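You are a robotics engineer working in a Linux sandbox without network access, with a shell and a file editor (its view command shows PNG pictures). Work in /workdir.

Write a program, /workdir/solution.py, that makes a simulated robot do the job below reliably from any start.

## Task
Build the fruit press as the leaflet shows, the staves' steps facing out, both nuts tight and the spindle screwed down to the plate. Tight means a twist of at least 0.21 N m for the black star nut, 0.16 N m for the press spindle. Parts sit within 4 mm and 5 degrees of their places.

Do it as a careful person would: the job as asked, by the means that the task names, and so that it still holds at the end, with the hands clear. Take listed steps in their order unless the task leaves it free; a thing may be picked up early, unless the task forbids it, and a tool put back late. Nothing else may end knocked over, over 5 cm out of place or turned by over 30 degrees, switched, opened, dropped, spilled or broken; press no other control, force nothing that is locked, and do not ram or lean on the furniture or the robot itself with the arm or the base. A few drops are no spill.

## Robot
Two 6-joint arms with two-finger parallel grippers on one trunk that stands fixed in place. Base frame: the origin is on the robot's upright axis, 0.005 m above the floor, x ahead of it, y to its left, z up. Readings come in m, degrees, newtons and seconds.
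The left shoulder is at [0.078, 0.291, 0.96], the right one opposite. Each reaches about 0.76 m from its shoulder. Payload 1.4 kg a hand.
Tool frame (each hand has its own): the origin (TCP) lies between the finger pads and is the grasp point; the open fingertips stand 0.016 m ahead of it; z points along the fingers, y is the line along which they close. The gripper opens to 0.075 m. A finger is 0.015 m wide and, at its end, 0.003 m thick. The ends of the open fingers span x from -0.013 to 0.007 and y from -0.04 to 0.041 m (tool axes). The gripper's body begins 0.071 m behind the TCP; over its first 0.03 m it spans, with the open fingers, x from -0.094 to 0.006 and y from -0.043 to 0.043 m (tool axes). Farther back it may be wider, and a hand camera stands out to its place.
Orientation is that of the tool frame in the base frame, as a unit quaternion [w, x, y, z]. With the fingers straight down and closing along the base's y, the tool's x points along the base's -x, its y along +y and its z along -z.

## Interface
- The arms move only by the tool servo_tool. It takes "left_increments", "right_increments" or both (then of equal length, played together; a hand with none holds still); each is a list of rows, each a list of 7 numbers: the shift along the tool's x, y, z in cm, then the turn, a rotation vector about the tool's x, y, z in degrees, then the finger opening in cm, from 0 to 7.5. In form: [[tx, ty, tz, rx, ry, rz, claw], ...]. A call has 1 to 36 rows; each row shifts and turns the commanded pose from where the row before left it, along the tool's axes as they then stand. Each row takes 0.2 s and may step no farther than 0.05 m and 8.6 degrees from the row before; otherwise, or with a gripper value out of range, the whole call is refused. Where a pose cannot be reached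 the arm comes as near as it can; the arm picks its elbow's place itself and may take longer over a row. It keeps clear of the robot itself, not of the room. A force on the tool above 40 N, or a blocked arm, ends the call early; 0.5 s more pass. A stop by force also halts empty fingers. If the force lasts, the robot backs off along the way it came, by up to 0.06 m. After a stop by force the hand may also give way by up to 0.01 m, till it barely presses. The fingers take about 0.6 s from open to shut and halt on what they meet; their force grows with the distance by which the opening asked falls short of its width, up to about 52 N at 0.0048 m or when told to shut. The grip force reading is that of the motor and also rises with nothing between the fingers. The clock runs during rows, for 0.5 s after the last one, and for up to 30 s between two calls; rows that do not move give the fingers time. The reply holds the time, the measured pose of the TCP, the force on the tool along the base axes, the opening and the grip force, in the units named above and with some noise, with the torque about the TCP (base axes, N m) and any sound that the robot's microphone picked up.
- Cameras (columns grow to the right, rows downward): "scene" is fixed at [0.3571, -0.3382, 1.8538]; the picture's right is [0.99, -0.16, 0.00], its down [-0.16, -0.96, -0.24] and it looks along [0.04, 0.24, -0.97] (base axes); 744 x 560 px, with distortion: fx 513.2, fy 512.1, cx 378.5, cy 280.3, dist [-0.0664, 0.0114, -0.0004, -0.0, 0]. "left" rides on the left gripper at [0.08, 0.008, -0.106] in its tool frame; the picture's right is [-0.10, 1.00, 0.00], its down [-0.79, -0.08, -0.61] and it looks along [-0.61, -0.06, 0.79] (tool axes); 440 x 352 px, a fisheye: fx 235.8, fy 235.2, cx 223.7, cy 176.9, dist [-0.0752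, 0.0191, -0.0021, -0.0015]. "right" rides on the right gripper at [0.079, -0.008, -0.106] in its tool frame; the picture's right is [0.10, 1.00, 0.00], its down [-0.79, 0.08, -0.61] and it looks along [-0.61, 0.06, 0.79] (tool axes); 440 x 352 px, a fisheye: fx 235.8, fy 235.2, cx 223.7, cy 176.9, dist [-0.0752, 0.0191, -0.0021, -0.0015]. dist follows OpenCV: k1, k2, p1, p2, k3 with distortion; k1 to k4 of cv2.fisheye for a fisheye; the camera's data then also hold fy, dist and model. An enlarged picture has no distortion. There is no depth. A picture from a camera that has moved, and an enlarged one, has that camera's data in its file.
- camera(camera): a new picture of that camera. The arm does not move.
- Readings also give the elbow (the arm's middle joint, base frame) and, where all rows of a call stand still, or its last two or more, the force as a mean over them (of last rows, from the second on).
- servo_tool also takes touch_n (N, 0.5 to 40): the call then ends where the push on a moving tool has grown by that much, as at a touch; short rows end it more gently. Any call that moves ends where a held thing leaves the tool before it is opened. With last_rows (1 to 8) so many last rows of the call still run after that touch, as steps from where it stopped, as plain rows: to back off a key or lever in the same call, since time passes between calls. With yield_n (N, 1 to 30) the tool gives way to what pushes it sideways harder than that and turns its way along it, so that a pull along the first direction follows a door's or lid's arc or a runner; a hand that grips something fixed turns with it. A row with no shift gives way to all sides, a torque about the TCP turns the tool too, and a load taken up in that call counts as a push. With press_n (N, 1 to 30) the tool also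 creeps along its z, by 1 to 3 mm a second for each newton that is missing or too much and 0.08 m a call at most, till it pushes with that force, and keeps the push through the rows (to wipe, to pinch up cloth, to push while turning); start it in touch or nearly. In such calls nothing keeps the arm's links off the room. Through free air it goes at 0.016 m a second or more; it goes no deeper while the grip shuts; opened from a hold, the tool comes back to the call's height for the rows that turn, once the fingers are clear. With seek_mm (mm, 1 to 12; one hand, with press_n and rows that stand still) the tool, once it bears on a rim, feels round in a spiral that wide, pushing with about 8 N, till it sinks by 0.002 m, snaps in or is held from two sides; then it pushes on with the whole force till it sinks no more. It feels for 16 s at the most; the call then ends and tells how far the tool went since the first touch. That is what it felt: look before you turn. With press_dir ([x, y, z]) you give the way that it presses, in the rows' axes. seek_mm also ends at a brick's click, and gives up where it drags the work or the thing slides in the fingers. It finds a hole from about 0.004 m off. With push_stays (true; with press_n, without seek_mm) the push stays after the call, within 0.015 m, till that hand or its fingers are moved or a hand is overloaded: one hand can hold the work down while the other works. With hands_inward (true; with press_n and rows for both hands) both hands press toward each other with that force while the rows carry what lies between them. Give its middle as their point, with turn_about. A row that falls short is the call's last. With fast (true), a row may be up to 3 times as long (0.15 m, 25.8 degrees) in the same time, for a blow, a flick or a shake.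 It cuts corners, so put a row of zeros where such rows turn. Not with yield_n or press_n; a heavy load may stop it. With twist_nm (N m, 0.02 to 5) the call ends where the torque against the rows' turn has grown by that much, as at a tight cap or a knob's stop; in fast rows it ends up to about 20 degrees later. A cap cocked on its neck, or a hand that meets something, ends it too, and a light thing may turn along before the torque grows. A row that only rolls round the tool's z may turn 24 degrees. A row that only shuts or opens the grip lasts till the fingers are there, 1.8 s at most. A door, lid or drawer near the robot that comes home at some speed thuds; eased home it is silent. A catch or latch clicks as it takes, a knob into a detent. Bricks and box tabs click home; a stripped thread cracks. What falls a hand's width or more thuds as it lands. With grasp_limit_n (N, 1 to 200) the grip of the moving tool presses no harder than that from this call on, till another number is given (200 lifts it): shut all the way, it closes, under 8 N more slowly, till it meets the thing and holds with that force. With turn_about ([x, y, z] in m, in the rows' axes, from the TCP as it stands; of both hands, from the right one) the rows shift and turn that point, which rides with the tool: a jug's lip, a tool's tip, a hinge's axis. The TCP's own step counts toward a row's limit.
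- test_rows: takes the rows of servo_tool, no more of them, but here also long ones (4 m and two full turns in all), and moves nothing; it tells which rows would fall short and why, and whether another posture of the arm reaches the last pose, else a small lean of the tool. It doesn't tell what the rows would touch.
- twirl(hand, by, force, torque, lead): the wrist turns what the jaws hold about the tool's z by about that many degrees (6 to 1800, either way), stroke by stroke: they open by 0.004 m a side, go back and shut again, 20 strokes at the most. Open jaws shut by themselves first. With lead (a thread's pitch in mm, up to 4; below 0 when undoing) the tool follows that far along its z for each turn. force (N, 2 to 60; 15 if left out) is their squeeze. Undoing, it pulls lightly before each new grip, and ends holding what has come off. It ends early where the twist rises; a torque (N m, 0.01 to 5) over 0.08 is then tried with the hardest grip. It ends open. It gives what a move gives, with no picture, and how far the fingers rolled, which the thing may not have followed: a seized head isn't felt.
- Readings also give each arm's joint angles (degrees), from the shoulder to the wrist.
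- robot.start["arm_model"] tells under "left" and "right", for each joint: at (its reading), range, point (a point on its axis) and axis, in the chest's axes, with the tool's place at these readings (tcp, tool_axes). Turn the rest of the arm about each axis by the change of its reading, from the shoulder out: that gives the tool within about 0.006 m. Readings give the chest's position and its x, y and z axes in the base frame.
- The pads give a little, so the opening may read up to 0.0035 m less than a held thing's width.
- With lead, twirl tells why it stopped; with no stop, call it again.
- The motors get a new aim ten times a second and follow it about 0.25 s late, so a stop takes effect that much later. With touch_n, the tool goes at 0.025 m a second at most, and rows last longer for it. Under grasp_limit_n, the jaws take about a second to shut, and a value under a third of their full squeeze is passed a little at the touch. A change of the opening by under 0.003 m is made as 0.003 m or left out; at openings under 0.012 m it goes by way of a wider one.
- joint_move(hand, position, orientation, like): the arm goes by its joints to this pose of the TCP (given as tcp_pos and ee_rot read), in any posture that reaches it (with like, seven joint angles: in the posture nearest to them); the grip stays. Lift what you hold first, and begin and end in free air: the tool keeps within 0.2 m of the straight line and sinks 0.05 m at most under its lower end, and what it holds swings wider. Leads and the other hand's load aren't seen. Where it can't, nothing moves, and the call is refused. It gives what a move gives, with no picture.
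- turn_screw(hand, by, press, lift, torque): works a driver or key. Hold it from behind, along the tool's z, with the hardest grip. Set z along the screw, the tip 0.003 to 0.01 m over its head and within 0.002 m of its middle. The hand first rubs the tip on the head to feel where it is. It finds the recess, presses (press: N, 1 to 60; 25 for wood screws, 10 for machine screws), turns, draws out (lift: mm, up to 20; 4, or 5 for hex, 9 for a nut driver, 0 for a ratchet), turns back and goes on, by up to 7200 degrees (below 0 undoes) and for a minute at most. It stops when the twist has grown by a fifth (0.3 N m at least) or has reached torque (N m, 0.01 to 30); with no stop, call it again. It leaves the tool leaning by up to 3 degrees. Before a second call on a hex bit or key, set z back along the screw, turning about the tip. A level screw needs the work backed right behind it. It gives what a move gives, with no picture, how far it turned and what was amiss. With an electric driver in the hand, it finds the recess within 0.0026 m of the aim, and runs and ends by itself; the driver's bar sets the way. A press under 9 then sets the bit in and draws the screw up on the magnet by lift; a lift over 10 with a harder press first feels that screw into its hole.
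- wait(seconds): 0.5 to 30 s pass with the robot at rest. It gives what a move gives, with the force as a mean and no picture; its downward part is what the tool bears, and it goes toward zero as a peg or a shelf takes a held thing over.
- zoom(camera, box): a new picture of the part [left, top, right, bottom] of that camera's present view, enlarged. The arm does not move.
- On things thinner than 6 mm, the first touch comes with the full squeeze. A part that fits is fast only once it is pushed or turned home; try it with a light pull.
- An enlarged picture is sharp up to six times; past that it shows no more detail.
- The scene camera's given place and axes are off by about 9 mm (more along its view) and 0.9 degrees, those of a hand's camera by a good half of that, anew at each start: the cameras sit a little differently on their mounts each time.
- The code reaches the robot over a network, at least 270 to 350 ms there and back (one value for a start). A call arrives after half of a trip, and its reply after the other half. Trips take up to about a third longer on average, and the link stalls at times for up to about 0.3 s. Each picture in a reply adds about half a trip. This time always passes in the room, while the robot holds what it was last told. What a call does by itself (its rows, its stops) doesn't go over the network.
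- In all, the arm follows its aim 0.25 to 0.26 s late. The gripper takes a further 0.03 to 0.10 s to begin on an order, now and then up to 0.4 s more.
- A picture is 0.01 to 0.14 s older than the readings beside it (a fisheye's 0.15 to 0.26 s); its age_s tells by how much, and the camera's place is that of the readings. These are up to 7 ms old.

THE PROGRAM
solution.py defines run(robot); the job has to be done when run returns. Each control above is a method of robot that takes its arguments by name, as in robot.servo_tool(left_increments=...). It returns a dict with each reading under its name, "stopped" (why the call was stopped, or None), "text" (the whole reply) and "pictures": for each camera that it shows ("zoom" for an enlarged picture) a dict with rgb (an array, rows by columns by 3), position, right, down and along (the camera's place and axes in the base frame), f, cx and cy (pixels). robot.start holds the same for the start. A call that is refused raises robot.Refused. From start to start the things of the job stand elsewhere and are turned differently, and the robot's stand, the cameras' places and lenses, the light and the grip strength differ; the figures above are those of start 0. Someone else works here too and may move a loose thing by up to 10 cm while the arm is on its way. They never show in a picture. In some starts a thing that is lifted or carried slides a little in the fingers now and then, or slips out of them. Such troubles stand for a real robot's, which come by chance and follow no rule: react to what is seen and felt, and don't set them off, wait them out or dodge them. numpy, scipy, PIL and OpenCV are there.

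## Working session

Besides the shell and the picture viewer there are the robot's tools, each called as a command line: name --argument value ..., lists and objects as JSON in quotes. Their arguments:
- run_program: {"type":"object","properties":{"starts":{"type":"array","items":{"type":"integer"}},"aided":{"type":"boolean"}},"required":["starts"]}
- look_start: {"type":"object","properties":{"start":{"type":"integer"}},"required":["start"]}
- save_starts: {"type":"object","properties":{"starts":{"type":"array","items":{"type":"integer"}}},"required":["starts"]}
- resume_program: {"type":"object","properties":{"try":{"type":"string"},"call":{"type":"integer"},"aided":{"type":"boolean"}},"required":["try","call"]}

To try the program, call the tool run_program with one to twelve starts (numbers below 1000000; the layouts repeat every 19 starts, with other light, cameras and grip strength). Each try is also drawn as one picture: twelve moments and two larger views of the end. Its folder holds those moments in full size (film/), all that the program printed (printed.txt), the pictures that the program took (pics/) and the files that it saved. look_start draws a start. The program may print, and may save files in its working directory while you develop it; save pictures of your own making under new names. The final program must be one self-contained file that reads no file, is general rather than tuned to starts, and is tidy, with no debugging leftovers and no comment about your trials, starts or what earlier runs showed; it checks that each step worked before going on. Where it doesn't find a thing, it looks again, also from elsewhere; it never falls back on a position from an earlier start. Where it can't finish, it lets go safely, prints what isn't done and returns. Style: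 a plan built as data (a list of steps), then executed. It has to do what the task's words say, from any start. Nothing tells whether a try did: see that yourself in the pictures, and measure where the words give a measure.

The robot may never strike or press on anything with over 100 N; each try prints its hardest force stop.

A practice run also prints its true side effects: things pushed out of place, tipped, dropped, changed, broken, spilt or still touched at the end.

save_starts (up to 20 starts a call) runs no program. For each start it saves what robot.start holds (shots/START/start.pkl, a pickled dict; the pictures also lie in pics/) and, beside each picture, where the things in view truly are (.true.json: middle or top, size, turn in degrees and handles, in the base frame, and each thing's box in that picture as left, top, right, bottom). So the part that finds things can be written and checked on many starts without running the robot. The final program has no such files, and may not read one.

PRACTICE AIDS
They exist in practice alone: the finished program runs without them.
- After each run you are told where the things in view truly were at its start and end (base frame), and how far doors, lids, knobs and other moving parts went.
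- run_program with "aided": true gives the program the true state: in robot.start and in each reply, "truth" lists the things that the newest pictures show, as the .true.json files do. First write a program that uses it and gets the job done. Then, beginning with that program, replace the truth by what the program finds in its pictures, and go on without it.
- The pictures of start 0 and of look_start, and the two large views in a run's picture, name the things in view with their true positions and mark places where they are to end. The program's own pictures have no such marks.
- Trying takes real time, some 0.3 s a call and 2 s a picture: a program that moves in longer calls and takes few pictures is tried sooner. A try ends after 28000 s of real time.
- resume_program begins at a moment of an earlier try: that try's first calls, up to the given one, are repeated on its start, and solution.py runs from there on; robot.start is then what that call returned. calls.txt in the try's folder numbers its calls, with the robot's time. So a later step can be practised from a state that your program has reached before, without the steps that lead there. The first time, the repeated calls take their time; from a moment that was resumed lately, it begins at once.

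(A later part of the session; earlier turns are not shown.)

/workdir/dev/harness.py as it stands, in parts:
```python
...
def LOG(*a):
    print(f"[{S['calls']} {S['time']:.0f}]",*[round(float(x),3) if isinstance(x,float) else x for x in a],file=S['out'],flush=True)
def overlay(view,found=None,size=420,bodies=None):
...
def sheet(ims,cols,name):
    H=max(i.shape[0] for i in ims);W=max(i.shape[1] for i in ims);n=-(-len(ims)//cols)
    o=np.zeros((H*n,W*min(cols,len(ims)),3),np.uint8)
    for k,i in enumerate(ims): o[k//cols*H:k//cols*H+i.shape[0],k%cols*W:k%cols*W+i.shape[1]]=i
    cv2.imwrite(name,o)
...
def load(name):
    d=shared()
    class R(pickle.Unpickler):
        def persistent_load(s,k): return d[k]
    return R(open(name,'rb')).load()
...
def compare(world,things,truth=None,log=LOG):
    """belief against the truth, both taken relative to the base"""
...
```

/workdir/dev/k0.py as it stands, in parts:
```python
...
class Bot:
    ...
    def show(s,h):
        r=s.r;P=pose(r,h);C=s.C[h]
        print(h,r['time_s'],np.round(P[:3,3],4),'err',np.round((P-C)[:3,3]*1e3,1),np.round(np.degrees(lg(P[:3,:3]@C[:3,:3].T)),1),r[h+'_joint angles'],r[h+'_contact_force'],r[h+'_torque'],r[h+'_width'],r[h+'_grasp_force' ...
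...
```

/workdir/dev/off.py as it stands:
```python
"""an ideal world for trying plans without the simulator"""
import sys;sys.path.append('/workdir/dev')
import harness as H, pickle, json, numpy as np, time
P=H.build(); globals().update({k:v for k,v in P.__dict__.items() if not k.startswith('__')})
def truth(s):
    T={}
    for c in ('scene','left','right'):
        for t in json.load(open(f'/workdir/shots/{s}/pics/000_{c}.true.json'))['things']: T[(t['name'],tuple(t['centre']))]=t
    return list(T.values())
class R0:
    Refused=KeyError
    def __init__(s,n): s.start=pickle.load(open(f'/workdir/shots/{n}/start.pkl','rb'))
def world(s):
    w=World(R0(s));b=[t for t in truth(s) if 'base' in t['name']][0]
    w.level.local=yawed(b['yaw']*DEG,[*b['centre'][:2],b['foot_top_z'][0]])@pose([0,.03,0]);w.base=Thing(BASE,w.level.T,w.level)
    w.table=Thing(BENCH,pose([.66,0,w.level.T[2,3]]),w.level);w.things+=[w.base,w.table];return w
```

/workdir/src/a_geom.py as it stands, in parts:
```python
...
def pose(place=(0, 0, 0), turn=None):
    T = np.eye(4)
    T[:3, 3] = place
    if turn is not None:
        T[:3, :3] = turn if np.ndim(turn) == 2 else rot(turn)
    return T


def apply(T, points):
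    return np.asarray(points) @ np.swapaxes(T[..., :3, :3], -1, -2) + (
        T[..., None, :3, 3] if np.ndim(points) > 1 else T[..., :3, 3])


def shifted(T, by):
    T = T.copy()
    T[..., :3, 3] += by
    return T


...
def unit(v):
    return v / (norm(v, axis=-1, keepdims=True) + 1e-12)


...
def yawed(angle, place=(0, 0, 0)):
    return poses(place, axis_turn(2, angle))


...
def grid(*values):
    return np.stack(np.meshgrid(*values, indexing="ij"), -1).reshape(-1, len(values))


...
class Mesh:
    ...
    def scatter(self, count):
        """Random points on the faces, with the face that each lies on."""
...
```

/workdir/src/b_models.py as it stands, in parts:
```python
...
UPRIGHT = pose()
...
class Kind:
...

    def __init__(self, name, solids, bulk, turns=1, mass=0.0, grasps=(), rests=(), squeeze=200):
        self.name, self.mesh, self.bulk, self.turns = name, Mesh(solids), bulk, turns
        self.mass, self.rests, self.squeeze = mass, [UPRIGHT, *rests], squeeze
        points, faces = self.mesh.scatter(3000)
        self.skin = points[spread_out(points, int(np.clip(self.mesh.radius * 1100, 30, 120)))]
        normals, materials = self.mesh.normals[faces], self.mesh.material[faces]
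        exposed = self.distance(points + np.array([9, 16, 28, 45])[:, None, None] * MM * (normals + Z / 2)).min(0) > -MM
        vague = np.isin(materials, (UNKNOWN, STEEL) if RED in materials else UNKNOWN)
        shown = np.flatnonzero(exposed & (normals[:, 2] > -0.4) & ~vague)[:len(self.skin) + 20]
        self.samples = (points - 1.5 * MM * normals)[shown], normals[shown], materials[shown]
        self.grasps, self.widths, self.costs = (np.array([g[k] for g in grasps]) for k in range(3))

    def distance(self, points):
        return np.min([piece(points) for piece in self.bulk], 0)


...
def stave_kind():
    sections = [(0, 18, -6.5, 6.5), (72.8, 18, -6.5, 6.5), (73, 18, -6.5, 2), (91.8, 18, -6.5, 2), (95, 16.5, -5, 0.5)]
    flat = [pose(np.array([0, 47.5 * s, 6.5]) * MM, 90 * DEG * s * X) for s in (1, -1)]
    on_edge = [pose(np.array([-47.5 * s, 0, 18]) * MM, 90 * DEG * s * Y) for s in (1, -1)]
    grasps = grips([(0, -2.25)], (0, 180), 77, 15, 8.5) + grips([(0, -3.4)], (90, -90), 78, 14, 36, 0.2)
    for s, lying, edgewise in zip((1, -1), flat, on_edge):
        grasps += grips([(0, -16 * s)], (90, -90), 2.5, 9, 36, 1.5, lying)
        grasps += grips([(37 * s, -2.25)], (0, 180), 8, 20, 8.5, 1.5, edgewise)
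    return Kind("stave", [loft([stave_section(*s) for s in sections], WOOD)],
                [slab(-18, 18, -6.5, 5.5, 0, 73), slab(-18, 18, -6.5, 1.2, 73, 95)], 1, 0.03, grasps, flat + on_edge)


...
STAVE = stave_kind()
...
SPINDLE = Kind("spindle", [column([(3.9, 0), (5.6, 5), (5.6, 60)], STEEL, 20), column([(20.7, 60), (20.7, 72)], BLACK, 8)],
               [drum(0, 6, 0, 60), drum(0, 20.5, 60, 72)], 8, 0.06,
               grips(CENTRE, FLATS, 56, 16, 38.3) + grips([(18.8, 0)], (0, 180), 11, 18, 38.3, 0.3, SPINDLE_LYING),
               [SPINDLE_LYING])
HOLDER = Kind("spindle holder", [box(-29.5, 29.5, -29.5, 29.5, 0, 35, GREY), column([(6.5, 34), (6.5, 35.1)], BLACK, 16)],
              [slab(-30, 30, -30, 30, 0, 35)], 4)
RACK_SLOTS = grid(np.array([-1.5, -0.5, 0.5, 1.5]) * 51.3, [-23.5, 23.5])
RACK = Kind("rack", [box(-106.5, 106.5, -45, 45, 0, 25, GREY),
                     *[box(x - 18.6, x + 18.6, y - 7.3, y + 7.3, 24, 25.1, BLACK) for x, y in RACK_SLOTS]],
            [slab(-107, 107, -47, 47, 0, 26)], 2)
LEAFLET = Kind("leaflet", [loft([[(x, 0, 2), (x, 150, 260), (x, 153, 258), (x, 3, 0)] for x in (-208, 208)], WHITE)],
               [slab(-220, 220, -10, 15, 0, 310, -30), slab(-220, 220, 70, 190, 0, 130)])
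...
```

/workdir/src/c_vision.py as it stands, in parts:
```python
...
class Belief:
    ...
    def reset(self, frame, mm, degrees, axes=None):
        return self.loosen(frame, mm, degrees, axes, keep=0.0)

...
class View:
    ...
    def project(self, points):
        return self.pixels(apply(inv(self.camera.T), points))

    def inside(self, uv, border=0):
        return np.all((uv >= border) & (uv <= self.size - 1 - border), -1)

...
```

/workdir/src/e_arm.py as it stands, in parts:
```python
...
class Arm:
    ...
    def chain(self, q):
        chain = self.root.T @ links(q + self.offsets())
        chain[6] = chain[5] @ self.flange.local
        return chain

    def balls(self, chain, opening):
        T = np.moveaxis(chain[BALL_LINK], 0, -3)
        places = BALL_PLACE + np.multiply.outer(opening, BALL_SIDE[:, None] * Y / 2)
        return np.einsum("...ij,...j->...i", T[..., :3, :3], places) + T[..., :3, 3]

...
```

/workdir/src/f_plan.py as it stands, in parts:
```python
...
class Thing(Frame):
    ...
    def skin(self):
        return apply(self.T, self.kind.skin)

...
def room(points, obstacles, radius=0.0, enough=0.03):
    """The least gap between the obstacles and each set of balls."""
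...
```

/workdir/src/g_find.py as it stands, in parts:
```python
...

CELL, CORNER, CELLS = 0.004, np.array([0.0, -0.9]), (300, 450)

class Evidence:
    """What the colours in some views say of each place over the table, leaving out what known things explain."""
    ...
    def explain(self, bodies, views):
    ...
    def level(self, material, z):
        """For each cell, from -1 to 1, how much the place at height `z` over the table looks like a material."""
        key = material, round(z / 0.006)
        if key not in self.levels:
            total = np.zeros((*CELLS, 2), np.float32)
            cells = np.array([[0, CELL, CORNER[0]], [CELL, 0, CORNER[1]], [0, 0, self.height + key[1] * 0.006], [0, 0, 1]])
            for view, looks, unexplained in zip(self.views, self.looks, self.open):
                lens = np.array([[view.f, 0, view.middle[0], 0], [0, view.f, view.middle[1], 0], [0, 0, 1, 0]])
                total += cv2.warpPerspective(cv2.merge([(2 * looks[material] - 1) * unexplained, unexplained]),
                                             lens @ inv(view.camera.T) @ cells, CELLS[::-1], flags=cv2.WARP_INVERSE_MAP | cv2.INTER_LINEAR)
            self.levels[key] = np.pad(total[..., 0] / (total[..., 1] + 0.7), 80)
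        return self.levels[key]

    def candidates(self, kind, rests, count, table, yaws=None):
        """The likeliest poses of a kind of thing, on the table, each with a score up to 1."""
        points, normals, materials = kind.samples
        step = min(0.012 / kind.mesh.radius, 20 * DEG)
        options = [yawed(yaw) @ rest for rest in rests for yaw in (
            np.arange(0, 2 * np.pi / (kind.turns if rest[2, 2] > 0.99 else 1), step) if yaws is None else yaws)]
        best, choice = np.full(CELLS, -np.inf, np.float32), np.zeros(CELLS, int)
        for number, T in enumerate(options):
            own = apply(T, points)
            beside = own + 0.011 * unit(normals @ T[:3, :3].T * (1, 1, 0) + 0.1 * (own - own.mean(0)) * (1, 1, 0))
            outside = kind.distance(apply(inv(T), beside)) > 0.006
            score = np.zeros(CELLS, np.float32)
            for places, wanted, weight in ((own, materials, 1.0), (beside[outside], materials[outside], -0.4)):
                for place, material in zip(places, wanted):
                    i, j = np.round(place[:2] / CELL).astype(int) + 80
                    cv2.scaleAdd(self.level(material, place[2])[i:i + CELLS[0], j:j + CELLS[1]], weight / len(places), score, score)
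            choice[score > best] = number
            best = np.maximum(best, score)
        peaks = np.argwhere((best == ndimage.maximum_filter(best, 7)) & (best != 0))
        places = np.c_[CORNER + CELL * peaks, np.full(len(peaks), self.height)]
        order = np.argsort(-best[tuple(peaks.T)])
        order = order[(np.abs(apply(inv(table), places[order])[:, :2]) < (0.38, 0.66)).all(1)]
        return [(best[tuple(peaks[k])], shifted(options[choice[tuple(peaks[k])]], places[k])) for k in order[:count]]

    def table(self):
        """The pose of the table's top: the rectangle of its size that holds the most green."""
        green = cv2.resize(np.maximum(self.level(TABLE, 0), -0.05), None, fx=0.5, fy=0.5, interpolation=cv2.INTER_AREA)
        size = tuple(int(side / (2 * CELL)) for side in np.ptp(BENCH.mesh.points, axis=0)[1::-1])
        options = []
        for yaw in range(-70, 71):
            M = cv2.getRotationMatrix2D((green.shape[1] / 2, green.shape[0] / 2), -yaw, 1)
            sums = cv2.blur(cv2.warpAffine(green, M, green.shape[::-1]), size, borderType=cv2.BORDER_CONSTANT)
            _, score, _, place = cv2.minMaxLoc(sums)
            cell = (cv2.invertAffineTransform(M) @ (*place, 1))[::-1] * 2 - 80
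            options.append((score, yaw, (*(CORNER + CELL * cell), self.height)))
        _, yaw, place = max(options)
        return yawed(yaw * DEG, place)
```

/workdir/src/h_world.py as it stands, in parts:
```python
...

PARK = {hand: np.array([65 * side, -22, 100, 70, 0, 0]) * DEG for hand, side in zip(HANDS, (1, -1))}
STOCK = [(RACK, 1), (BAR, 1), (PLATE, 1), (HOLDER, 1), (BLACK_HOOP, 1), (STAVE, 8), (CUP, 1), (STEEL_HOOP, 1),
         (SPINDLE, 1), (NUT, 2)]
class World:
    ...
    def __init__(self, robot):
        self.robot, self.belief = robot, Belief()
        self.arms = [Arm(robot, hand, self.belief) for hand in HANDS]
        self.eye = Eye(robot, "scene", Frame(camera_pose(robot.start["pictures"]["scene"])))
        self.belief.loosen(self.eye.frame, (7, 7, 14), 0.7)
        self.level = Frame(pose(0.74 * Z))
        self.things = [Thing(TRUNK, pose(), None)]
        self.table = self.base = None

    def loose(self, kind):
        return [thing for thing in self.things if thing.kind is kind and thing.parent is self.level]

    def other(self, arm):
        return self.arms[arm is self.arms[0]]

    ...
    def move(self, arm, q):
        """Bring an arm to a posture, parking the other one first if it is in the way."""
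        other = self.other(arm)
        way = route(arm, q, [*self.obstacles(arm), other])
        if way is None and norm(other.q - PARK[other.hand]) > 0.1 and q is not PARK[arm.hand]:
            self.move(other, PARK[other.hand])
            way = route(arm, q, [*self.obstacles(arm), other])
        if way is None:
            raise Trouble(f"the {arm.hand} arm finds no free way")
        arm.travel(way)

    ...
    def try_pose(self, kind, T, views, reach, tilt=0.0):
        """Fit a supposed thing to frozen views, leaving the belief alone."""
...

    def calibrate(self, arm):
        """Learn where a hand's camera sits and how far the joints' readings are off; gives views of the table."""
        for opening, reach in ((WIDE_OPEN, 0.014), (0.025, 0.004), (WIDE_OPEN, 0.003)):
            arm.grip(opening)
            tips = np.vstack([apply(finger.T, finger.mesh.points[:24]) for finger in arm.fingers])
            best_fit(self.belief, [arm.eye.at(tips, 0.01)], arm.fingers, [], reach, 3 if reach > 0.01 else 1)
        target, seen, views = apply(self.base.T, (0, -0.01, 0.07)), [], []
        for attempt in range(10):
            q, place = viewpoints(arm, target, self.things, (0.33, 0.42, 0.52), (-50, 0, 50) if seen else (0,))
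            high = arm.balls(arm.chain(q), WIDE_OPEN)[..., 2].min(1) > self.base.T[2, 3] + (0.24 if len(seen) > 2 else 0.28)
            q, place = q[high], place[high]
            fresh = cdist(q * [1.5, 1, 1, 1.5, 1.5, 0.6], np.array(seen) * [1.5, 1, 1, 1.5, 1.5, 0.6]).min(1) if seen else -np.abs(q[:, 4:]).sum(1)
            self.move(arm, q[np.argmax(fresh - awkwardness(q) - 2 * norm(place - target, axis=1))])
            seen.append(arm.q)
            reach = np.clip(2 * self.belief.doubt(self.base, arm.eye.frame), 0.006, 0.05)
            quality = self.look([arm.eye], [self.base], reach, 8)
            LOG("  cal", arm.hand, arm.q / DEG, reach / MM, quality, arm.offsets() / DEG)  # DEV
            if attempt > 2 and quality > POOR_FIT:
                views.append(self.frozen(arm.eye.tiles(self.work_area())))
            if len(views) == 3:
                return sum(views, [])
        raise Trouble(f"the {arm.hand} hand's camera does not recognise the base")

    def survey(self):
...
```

View /workdir/v/a.png

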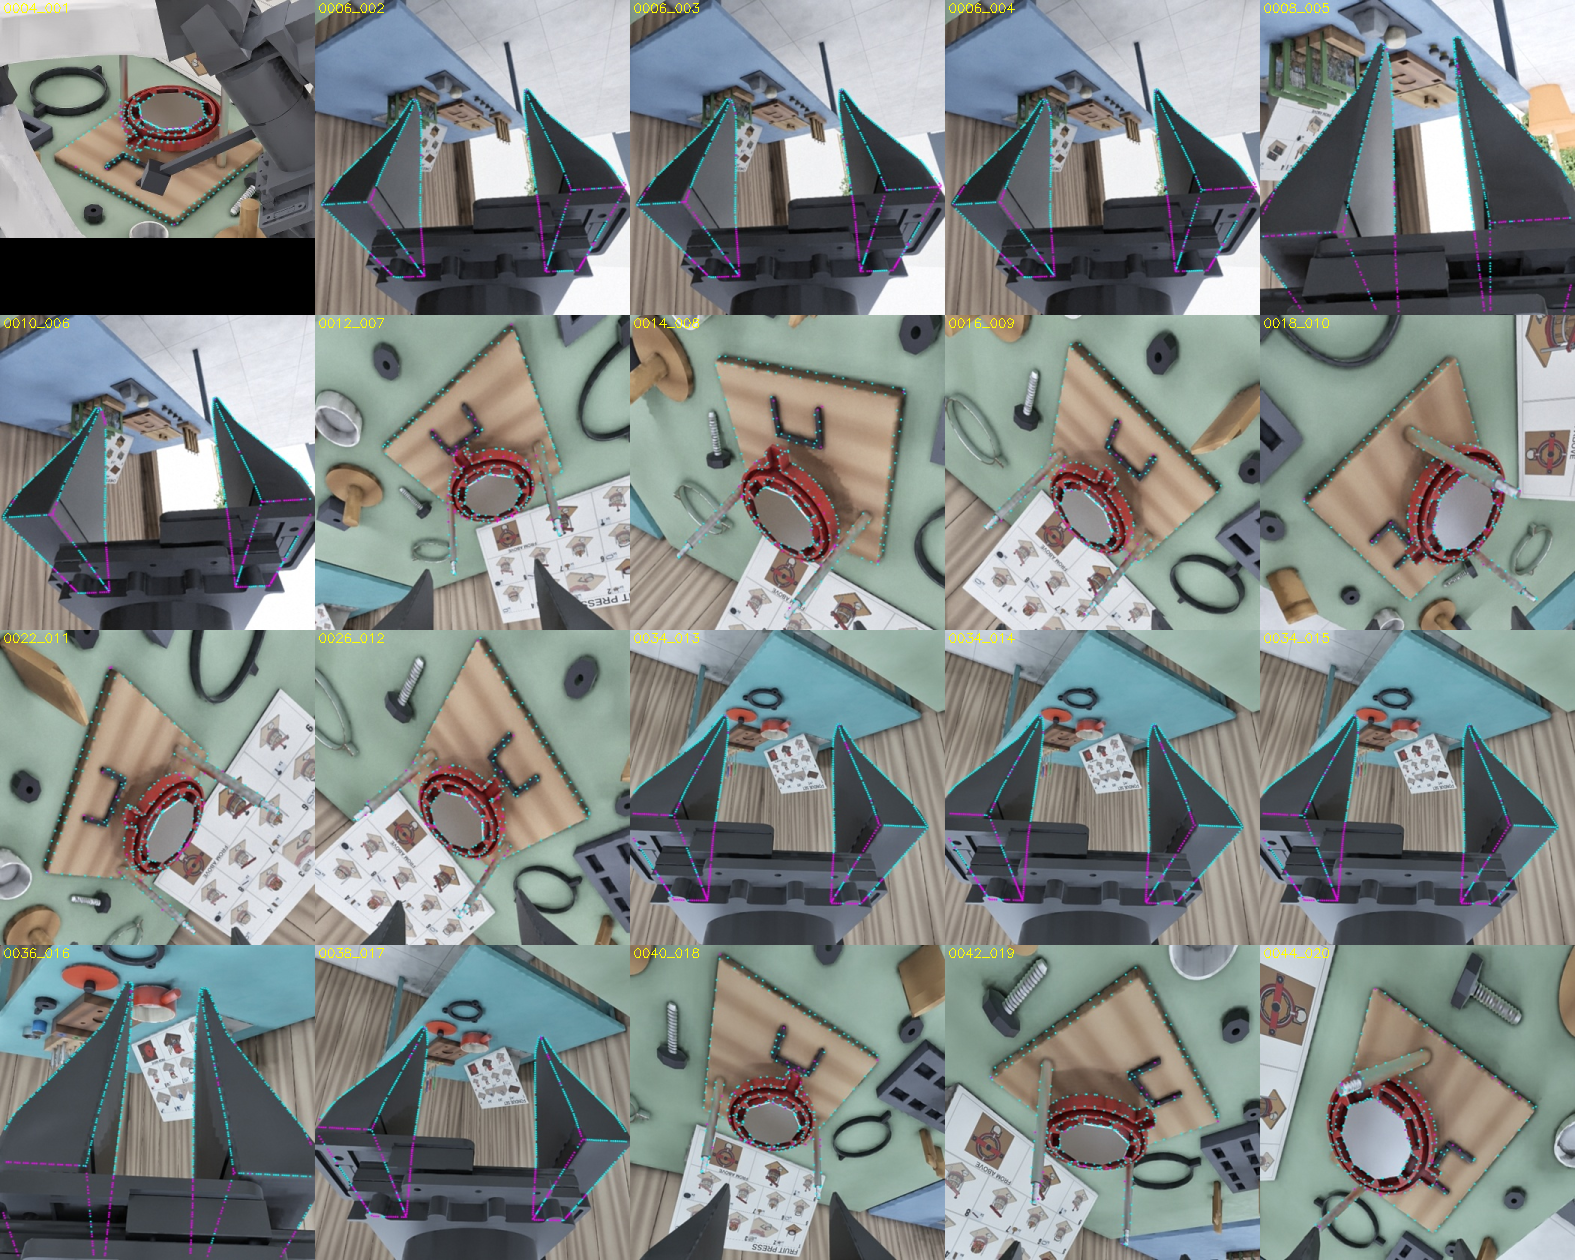

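```bash
cd /workdir && python - <<'EOF'
p='/workdir/src/h_world.py'; s=open(p).read()
s=s.replace("finger.mesh.points[:24]","finger.mesh.points[:16]").replace("[arm.eye.at(tips, 0.01)], arm.fingers, [], reach","[arm.eye.at(tips, 0.015)], arm.fingers, [arm.tool], reach")
s=s.replace("PARK = {hand: np.array([65 * side, -22, 100, 70, 0, 0]) * DEG for hand, side in zip(HANDS, (1, -1))}\n","")
s=s.replace("PARK[other.hand]","self.parking[other]").replace("PARK[arm.hand]","self.parking[arm]")
s=s.replace("""        self.table = self.base = None
""","""        self.table = self.base = self.leaflet = None
        self.parking = {arm: self.parking_posture(arm) for arm in self.arms}

    def parking_posture(self, arm):
        \"\"\"A folded posture, turned outward till the arm hides little from the scene camera.\"\"\"
        postures = np.array([(yaw * np.sign(arm.root.T[1, 3]), -22, 100, 70, 0, 0) for yaw in (60, 80, 100, 115, 130)]) * DEG
        spots, lens = grid(np.linspace(0.25, 0.8, 8), np.linspace(-0.65, 0.55, 14), [0.75]), self.eye.frame.T[:3, 3]
        lines = (spots + np.linspace(0, 1, 25)[:, None, None] * (lens - spots)).reshape(-1, 3)
        hidden = [(cdist(lines, balls) < BALL_RADIUS).any(1).sum() for balls in arm.balls(arm.chain(postures), WIDE_OPEN)]
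        return postures[np.argmin(hidden + 3 * np.arange(len(postures)))]
""")
s=s.replace("""    def calibrate(self, arm):""","""    def missing(self, kind):
        return dict(STOCK)[kind] - sum(thing.kind is kind for thing in self.things)

    def seats(self, kind):
        \"\"\"The poses in which a kind of part can stand in its rack or holder.\"\"\"
        return [thing.T @ seat for thing in self.things for seat in SEATS.get((kind, thing.kind), ())]

    def take_stock(self, views):
        \"\"\"Add the missing things that frozen views show.\"\"\"
        evidence = Evidence(views, self.level.T[2, 3])
        evidence.explain([thing for thing in self.things if thing is not self.table], views)
        for kind, _ in STOCK:
            while self.missing(kind):
                guesses = evidence.candidates(kind, kind.rests, self.missing(kind) + 2, self.table.T)
                guesses += [(evidence.score(kind, T), T) for T in self.seats(kind)]
                options = []
                for score, T in guesses:
                    centre = apply(T, kind.mesh.centre)
                    near = [view for view in views if view.inside(view.project(centre), 10)]
                    for look_alike in kind.look_alikes if score > 0.1 else ():
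                        result, thing = self.try_pose(kind, T @ look_alike, near, 0.007, 0 if T[2, 2] > 0.99 else 5)
                        colour = evidence.score(kind, thing.T)
                        LOG("   cand", kind.name, T[:3, 3], round(T[2, 2], 1), float(score), colour, *result)  # DEV
                        if result.quality > POOR_FIT and result.count > 25 and result.quality + colour > 0.85:
                            options.append((result.quality + colour, thing))
                found = []
                for _, thing in sorted(options, key=lambda option: -option[0]):
                    if self.missing(kind) and room(thing.skin(), found) > 0 and room(thing.centre()[None], self.loose(kind)) > 0.004:
                        found.append(thing)
                        self.things.append(thing)
                        self.belief.reset(thing, (1.5, 1.5, 0.3), (0, 0, 3), pose(thing.centre()))
                if not found:
                    break
                evidence.explain(found, views)

    def calibrate(self, arm):""")
open(p,'w').write(s)
p='/workdir/src/g_find.py'; s=open(p).read()
a=s.index("    def candidates");b=s.index("            choice[score > best]")
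s=s[:a]+'''    def votes(self, kind, T):
        """The places that should, and those just beside them that should not, look like a thing in a pose."""
        points, normals, materials = kind.samples
        own = apply(T, points)
        beside = own + 0.011 * unit((normals @ T[:3, :3].T + 0.1 * (own - own.mean(0))) * (1, 1, 0))
        outside = kind.distance(apply(inv(T), beside)) > 0.006
        for places, wanted, weight in ((own, materials, 1.0), (beside[outside], materials[outside], -0.4)):
            for place, material in zip(places, wanted):
                yield *np.round(place[:2] / CELL).astype(int) + BORDER, self.level(material, place[2]), weight / len(places)

    def score(self, kind, T):
        return float(sum(level[i, j] * weight for i, j, level, weight in self.votes(kind, shifted(T, -np.r_[CORNER, self.height]))))

    def candidates(self, kind, rests, count, table, yaws=None):
        """The likeliest poses of a kind of thing on the table, each with its score."""
        step = min(0.012 / kind.mesh.radius, 20 * DEG)
        options = [yawed(yaw) @ rest for rest in rests for yaw in (
            np.arange(0, 2 * np.pi / (kind.turns if rest[2, 2] > 0.99 else 1), step) if yaws is None else yaws)]
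        best, choice = np.full(CELLS, -np.inf, np.float32), np.zeros(CELLS, int)
        for number, T in enumerate(options):
            score = np.zeros(CELLS, np.float32)
            for i, j, level, weight in self.votes(kind, T):
                cv2.scaleAdd(level[i:i + CELLS[0], j:j + CELLS[1]], weight, score, score)
'''+s[b:]
s=s.replace("CELL, CORNER, CELLS = 0.004, np.array([0.0, -0.9]), (300, 450)","CELL, CORNER, CELLS, BORDER = 0.004, np.array([0.0, -0.9]), (300, 450), 80").replace("+ 0.7), 80)","+ 0.7), BORDER)").replace("* 2 - 80","* 2 - BORDER")
open(p,'w').write(s)
p='/workdir/src/b_models.py'; s=open(p).read()
s=s.replace("rests=(), squeeze=200):","rests=(), squeeze=200, look_alikes=()):").replace("""        points, faces = self.mesh.scatter(3000)""","""        self.look_alikes = [UPRIGHT, *look_alikes]
        points, faces = self.mesh.scatter(3000)""").replace("grasps, flat + on_edge)","grasps, flat + on_edge,\n                look_alikes=[yawed(np.pi)])")
s=s.replace('LEAFLET = Kind','SEATS = {(STAVE, RACK): [pose(np.r_[slot, 8] * MM) for slot in RACK_SLOTS], (SPINDLE, HOLDER): [pose(8 * MM * Z)]}\nLEAFLET = Kind')
open(p,'w').write(s)
EOF
cat > dev/det.py <<'EOF'
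from off import *
import glob
loud='-v' in sys.argv
if not loud: P.LOG=lambda *a:None
for d in [a for a in sys.argv[1:] if a[0]!='-']:
    w,views,_=H.load(glob.glob(d+'/ck/*survey.pkl')[0]);s=int(d.split('start')[1]);t=time.time()
    w.things=[x for x in w.things if x.kind not in dict(STOCK)]
    w.take_stock(views)
    R=H.compare(w,w.things,truth(s),print if loud else lambda *a:None) if s<76 else []
    print(d,len(views),round(time.time()-t,1),'missing',[(k.name,w.missing(k)) for k,_ in STOCK if w.missing(k)],'off',[(th.kind.name,e.round(),round(y)) for th,t,e,y in R if norm(e)>3.5 or (abs(y)>5 and th.kind.turns<9)])
    if '-p' in sys.argv: H.sheet([H.overlay(v,size=400,bodies=w.things[1:]) for v in views[-16:]],4,'v/a.png')
EOF
python dev/det.py runs/014_start0 -v; python dev/det.py runs/014_start4 -p
```

```text
[0 0]    cand rack [0.42 0.22 0.73] 1.0 0.683 0.641 0.65 1341.45
[0 0]    cand rack [0.36 0.28 0.73] 1.0 0.185 0.151 0.231 1088.15
[0 0]    cand rack [0.48 0.26 0.73] 1.0 0.147 0.147 0.225 1374.7
[0 0]    cand crossbar [ 0.6  -0.48  0.73] 1.0 0.541 0.587 0.611 778.35
[0 0]    cand crossbar [ 0.58 -0.14  0.73] 1.0 0.196 0.192 0.063 1239.85
[0 0]    cand crossbar [0.55 0.07 0.73] 1.0 0.18 0.17 0.087 1430.25
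[0 0]    cand plate [ 0.51 -0.28  0.73] 1.0 0.868 0.886 0.825 1478.95
[0 0]    cand plate [0.41 0.08 0.73] 1.0 0.39 0.17 0.266 1077.2
[0 0]    cand plate [0.42 0.16 0.73] 1.0 0.381 0.296 0.108 720.35
[0 0]    cand spindle holder [ 0.51 -0.39  0.73] 1.0 0.852 0.849 0.792 562.3
[0 0]    cand spindle holder [ 0.5  -0.3   0.73] 1.0 0.171 0.133 0.067 677.4
[0 0]    cand spindle holder [ 0.41 -0.29  0.73] 1.0 0.164 0.112 0.259 801.95
[0 0]    cand black hoop [0.6  0.22 0.73] 1.0 0.475 0.434 0.713 1427.9
[0 0]    cand stave [0.33 0.07 0.73] 1.0 0.864 0.898 0.796 715.7
[0 0]    cand stave [0.33 0.07 0.73] 1.0 0.864 0.853 0.711 721.65
[0 0]    cand stave [0.5  0.2  0.73] 1.0 0.829 0.749 0.738 683.05
[0 0]    cand stave [0.5  0.2  0.73] 1.0 0.829 0.775 0.783 683.15
[0 0]    cand stave [0.4  0.04 0.73] 1.0 0.827 0.849 0.69 790.1
[0 0]    cand stave [0.4  0.04 0.73] 1.0 0.827 0.775 0.635 829.75
[0 0]    cand stave [0.44 0.21 0.74] 0.0 0.772 0.804 0.209 255.4
[0 0]    cand stave [0.44 0.21 0.74] 0.0 0.772 0.737 0.197 269.9
[0 0]    cand stave [0.32 0.2  0.73] 1.0 0.771 0.807 0.729 708.35
[0 0]    cand stave [0.32 0.2  0.73] 1.0 0.771 0.814 0.679 697.7
[0 0]    cand stave [0.32 0.25 0.73] 1.0 0.769 0.76 0.689 587.75
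[0 0]    cand stave [0.32 0.25 0.73] 1.0 0.769 0.721 0.594 583.7
[0 0]    cand stave [0.38 0.13 0.74] 0.0 0.755 0.718 0.146 344.0
[0 0]    cand stave [0.38 0.13 0.74] 0.0 0.755 0.687 0.172 488.0
[0 0]    cand stave [0.39 0.09 0.73] 1.0 0.751 0.766 0.679 863.1
[0 0]    cand stave [0.39 0.09 0.73] 1.0 0.751 0.672 0.613 888.95
[0 0]    cand stave [0.58 0.44 0.74] 0.0 0.737 0.677 0.445 362.65
[0 0]    cand stave [0.58 0.44 0.74] 0.0 0.737 0.706 0.448 337.9
[0 0]    cand stave [0.41 0.37 0.73] 1.0 0.681 0.591 0.371 276.2
[0 0]    cand stave [0.41 0.37 0.73] 1.0 0.681 0.55 0.434 312.0
[0 0]    cand stave [0.38 0.3  0.74] 1.0 0.254 0.322 0.165 290.95
[0 0]    cand stave [0.38 0.3  0.74] 1.0 0.254 0.269 0.138 292.4
[0 0]    cand cup [ 0.41 -0.29  0.73] 1.0 0.909 0.93 0.855 711.75
[0 0]    cand cup [0.8  0.15 0.73] 1.0 0.41 0.41 0.0 0.0
[0 0]    cand cup [0.74 0.21 0.73] 1.0 0.397 0.272 0.512 144.25
[0 0]    cand steel hoop [ 0.66 -0.3   0.73] 1.0 0.398 0.36 0.82 1204.4
[0 0]    cand steel hoop [0.6  0.22 0.73] 1.0 0.347 0.355 0.499 1092.1
[0 0]    cand steel hoop [0.99 0.2  0.73] 1.0 0.147 0.132 0.634 18.35
[0 0]    cand spindle [ 0.38 -0.42  0.74] 0.3 0.681 0.683 0.787 383.0
[0 0]    cand spindle [ 0.5  -0.42  0.74] 0.3 0.495 0.471 0.587 326.4
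[0 0]    cand spindle [ 0.37 -0.1   0.74] 0.3 0.26 0.269 0.4 456.0
[0 0]    cand nut [ 0.38 -0.09  0.73] 1.0 1.15 1.129 0.787 444.55
[0 0]    cand nut [ 0.38 -0.16  0.73] 1.0 1.09 1.074 0.782 405.5
[0 0]    cand nut [0.46 0.13 0.73] 1.0 0.25 0.214 0.681 105.35
[0 0]    cand nut [0.54 0.35 0.73] 1.0 0.245 0.196 0.189 169.55
  truth base [-0.   0.  -1.5] yaw 0.2 tilt 0.0 0 true z 0
  truth crossbar [0.4 0.4 0. ] yaw -0.1 tilt 0.0 0 true z 0
  truth plate [-0.1 -0.   0. ] yaw 5.4 tilt 0.0 0 true z 0
  truth black hoop [-0.9 -0.1  0. ] yaw 0.2 tilt 0.0 0 true z 0
  truth stave [ 0.2  0.5 -0.5] yaw 1.7 tilt 0.0 0 true z 0
  truth stave [ 0.4  0.2 -0.5] yaw -0.9 tilt 0.0 0 true z 0
  truth stave [ 0.7  0.9 -0.5] yaw -0.8 tilt 0.0 0 true z 0
  truth stave [ 0.3  0.8 -0.5] yaw -0.9 tilt 0.0 0 true z 0
  truth stave [ 0.8  0.6 -0.5] yaw 0.0 tilt 0.0 0 true z 0
  truth stave [-0.2  0.4 -0.5] yaw -0.4 tilt 0.0 0 true z 0
  truth stave [ 17.6  37.1 -38.5] yaw -164.7 tilt 102.5 0 true z 0
  truth stave [12.9  6.9 -0.5] yaw 116.7 tilt 0.0 0 true z 0
  truth cup [-0.1 -0.   0. ] yaw -0.5 tilt 0.0 0 true z 0
  truth steel hoop [-2.3  1.7  0. ] yaw -0.0 tilt 0.0 0 true z 0
  truth nut [-0.3  0.5  0. ] yaw 2.3 tilt 0.0 0 true z 0
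  truth nut [-0.1  0.5  0. ] yaw -0.9 tilt 0.0 0 true z 0
runs/014_start0 22 16.7 missing [] off [('stave', array([ 18.,  37., -38.]), -165), ('stave', array([13.,  7., -1.]), 117)]
runs/014_start4 22 16.2 missing [] off [('black hoop', array([-4., -2.,  0.]), 0), ('stave', array([-3., -4., -1.]), -1), ('stave', array([-3., -2., -1.]), -8), ('stave', array([ 27.,  35., -45.]), 21), ('stave', array([-15., -15.,  -1.]), -108)]
```

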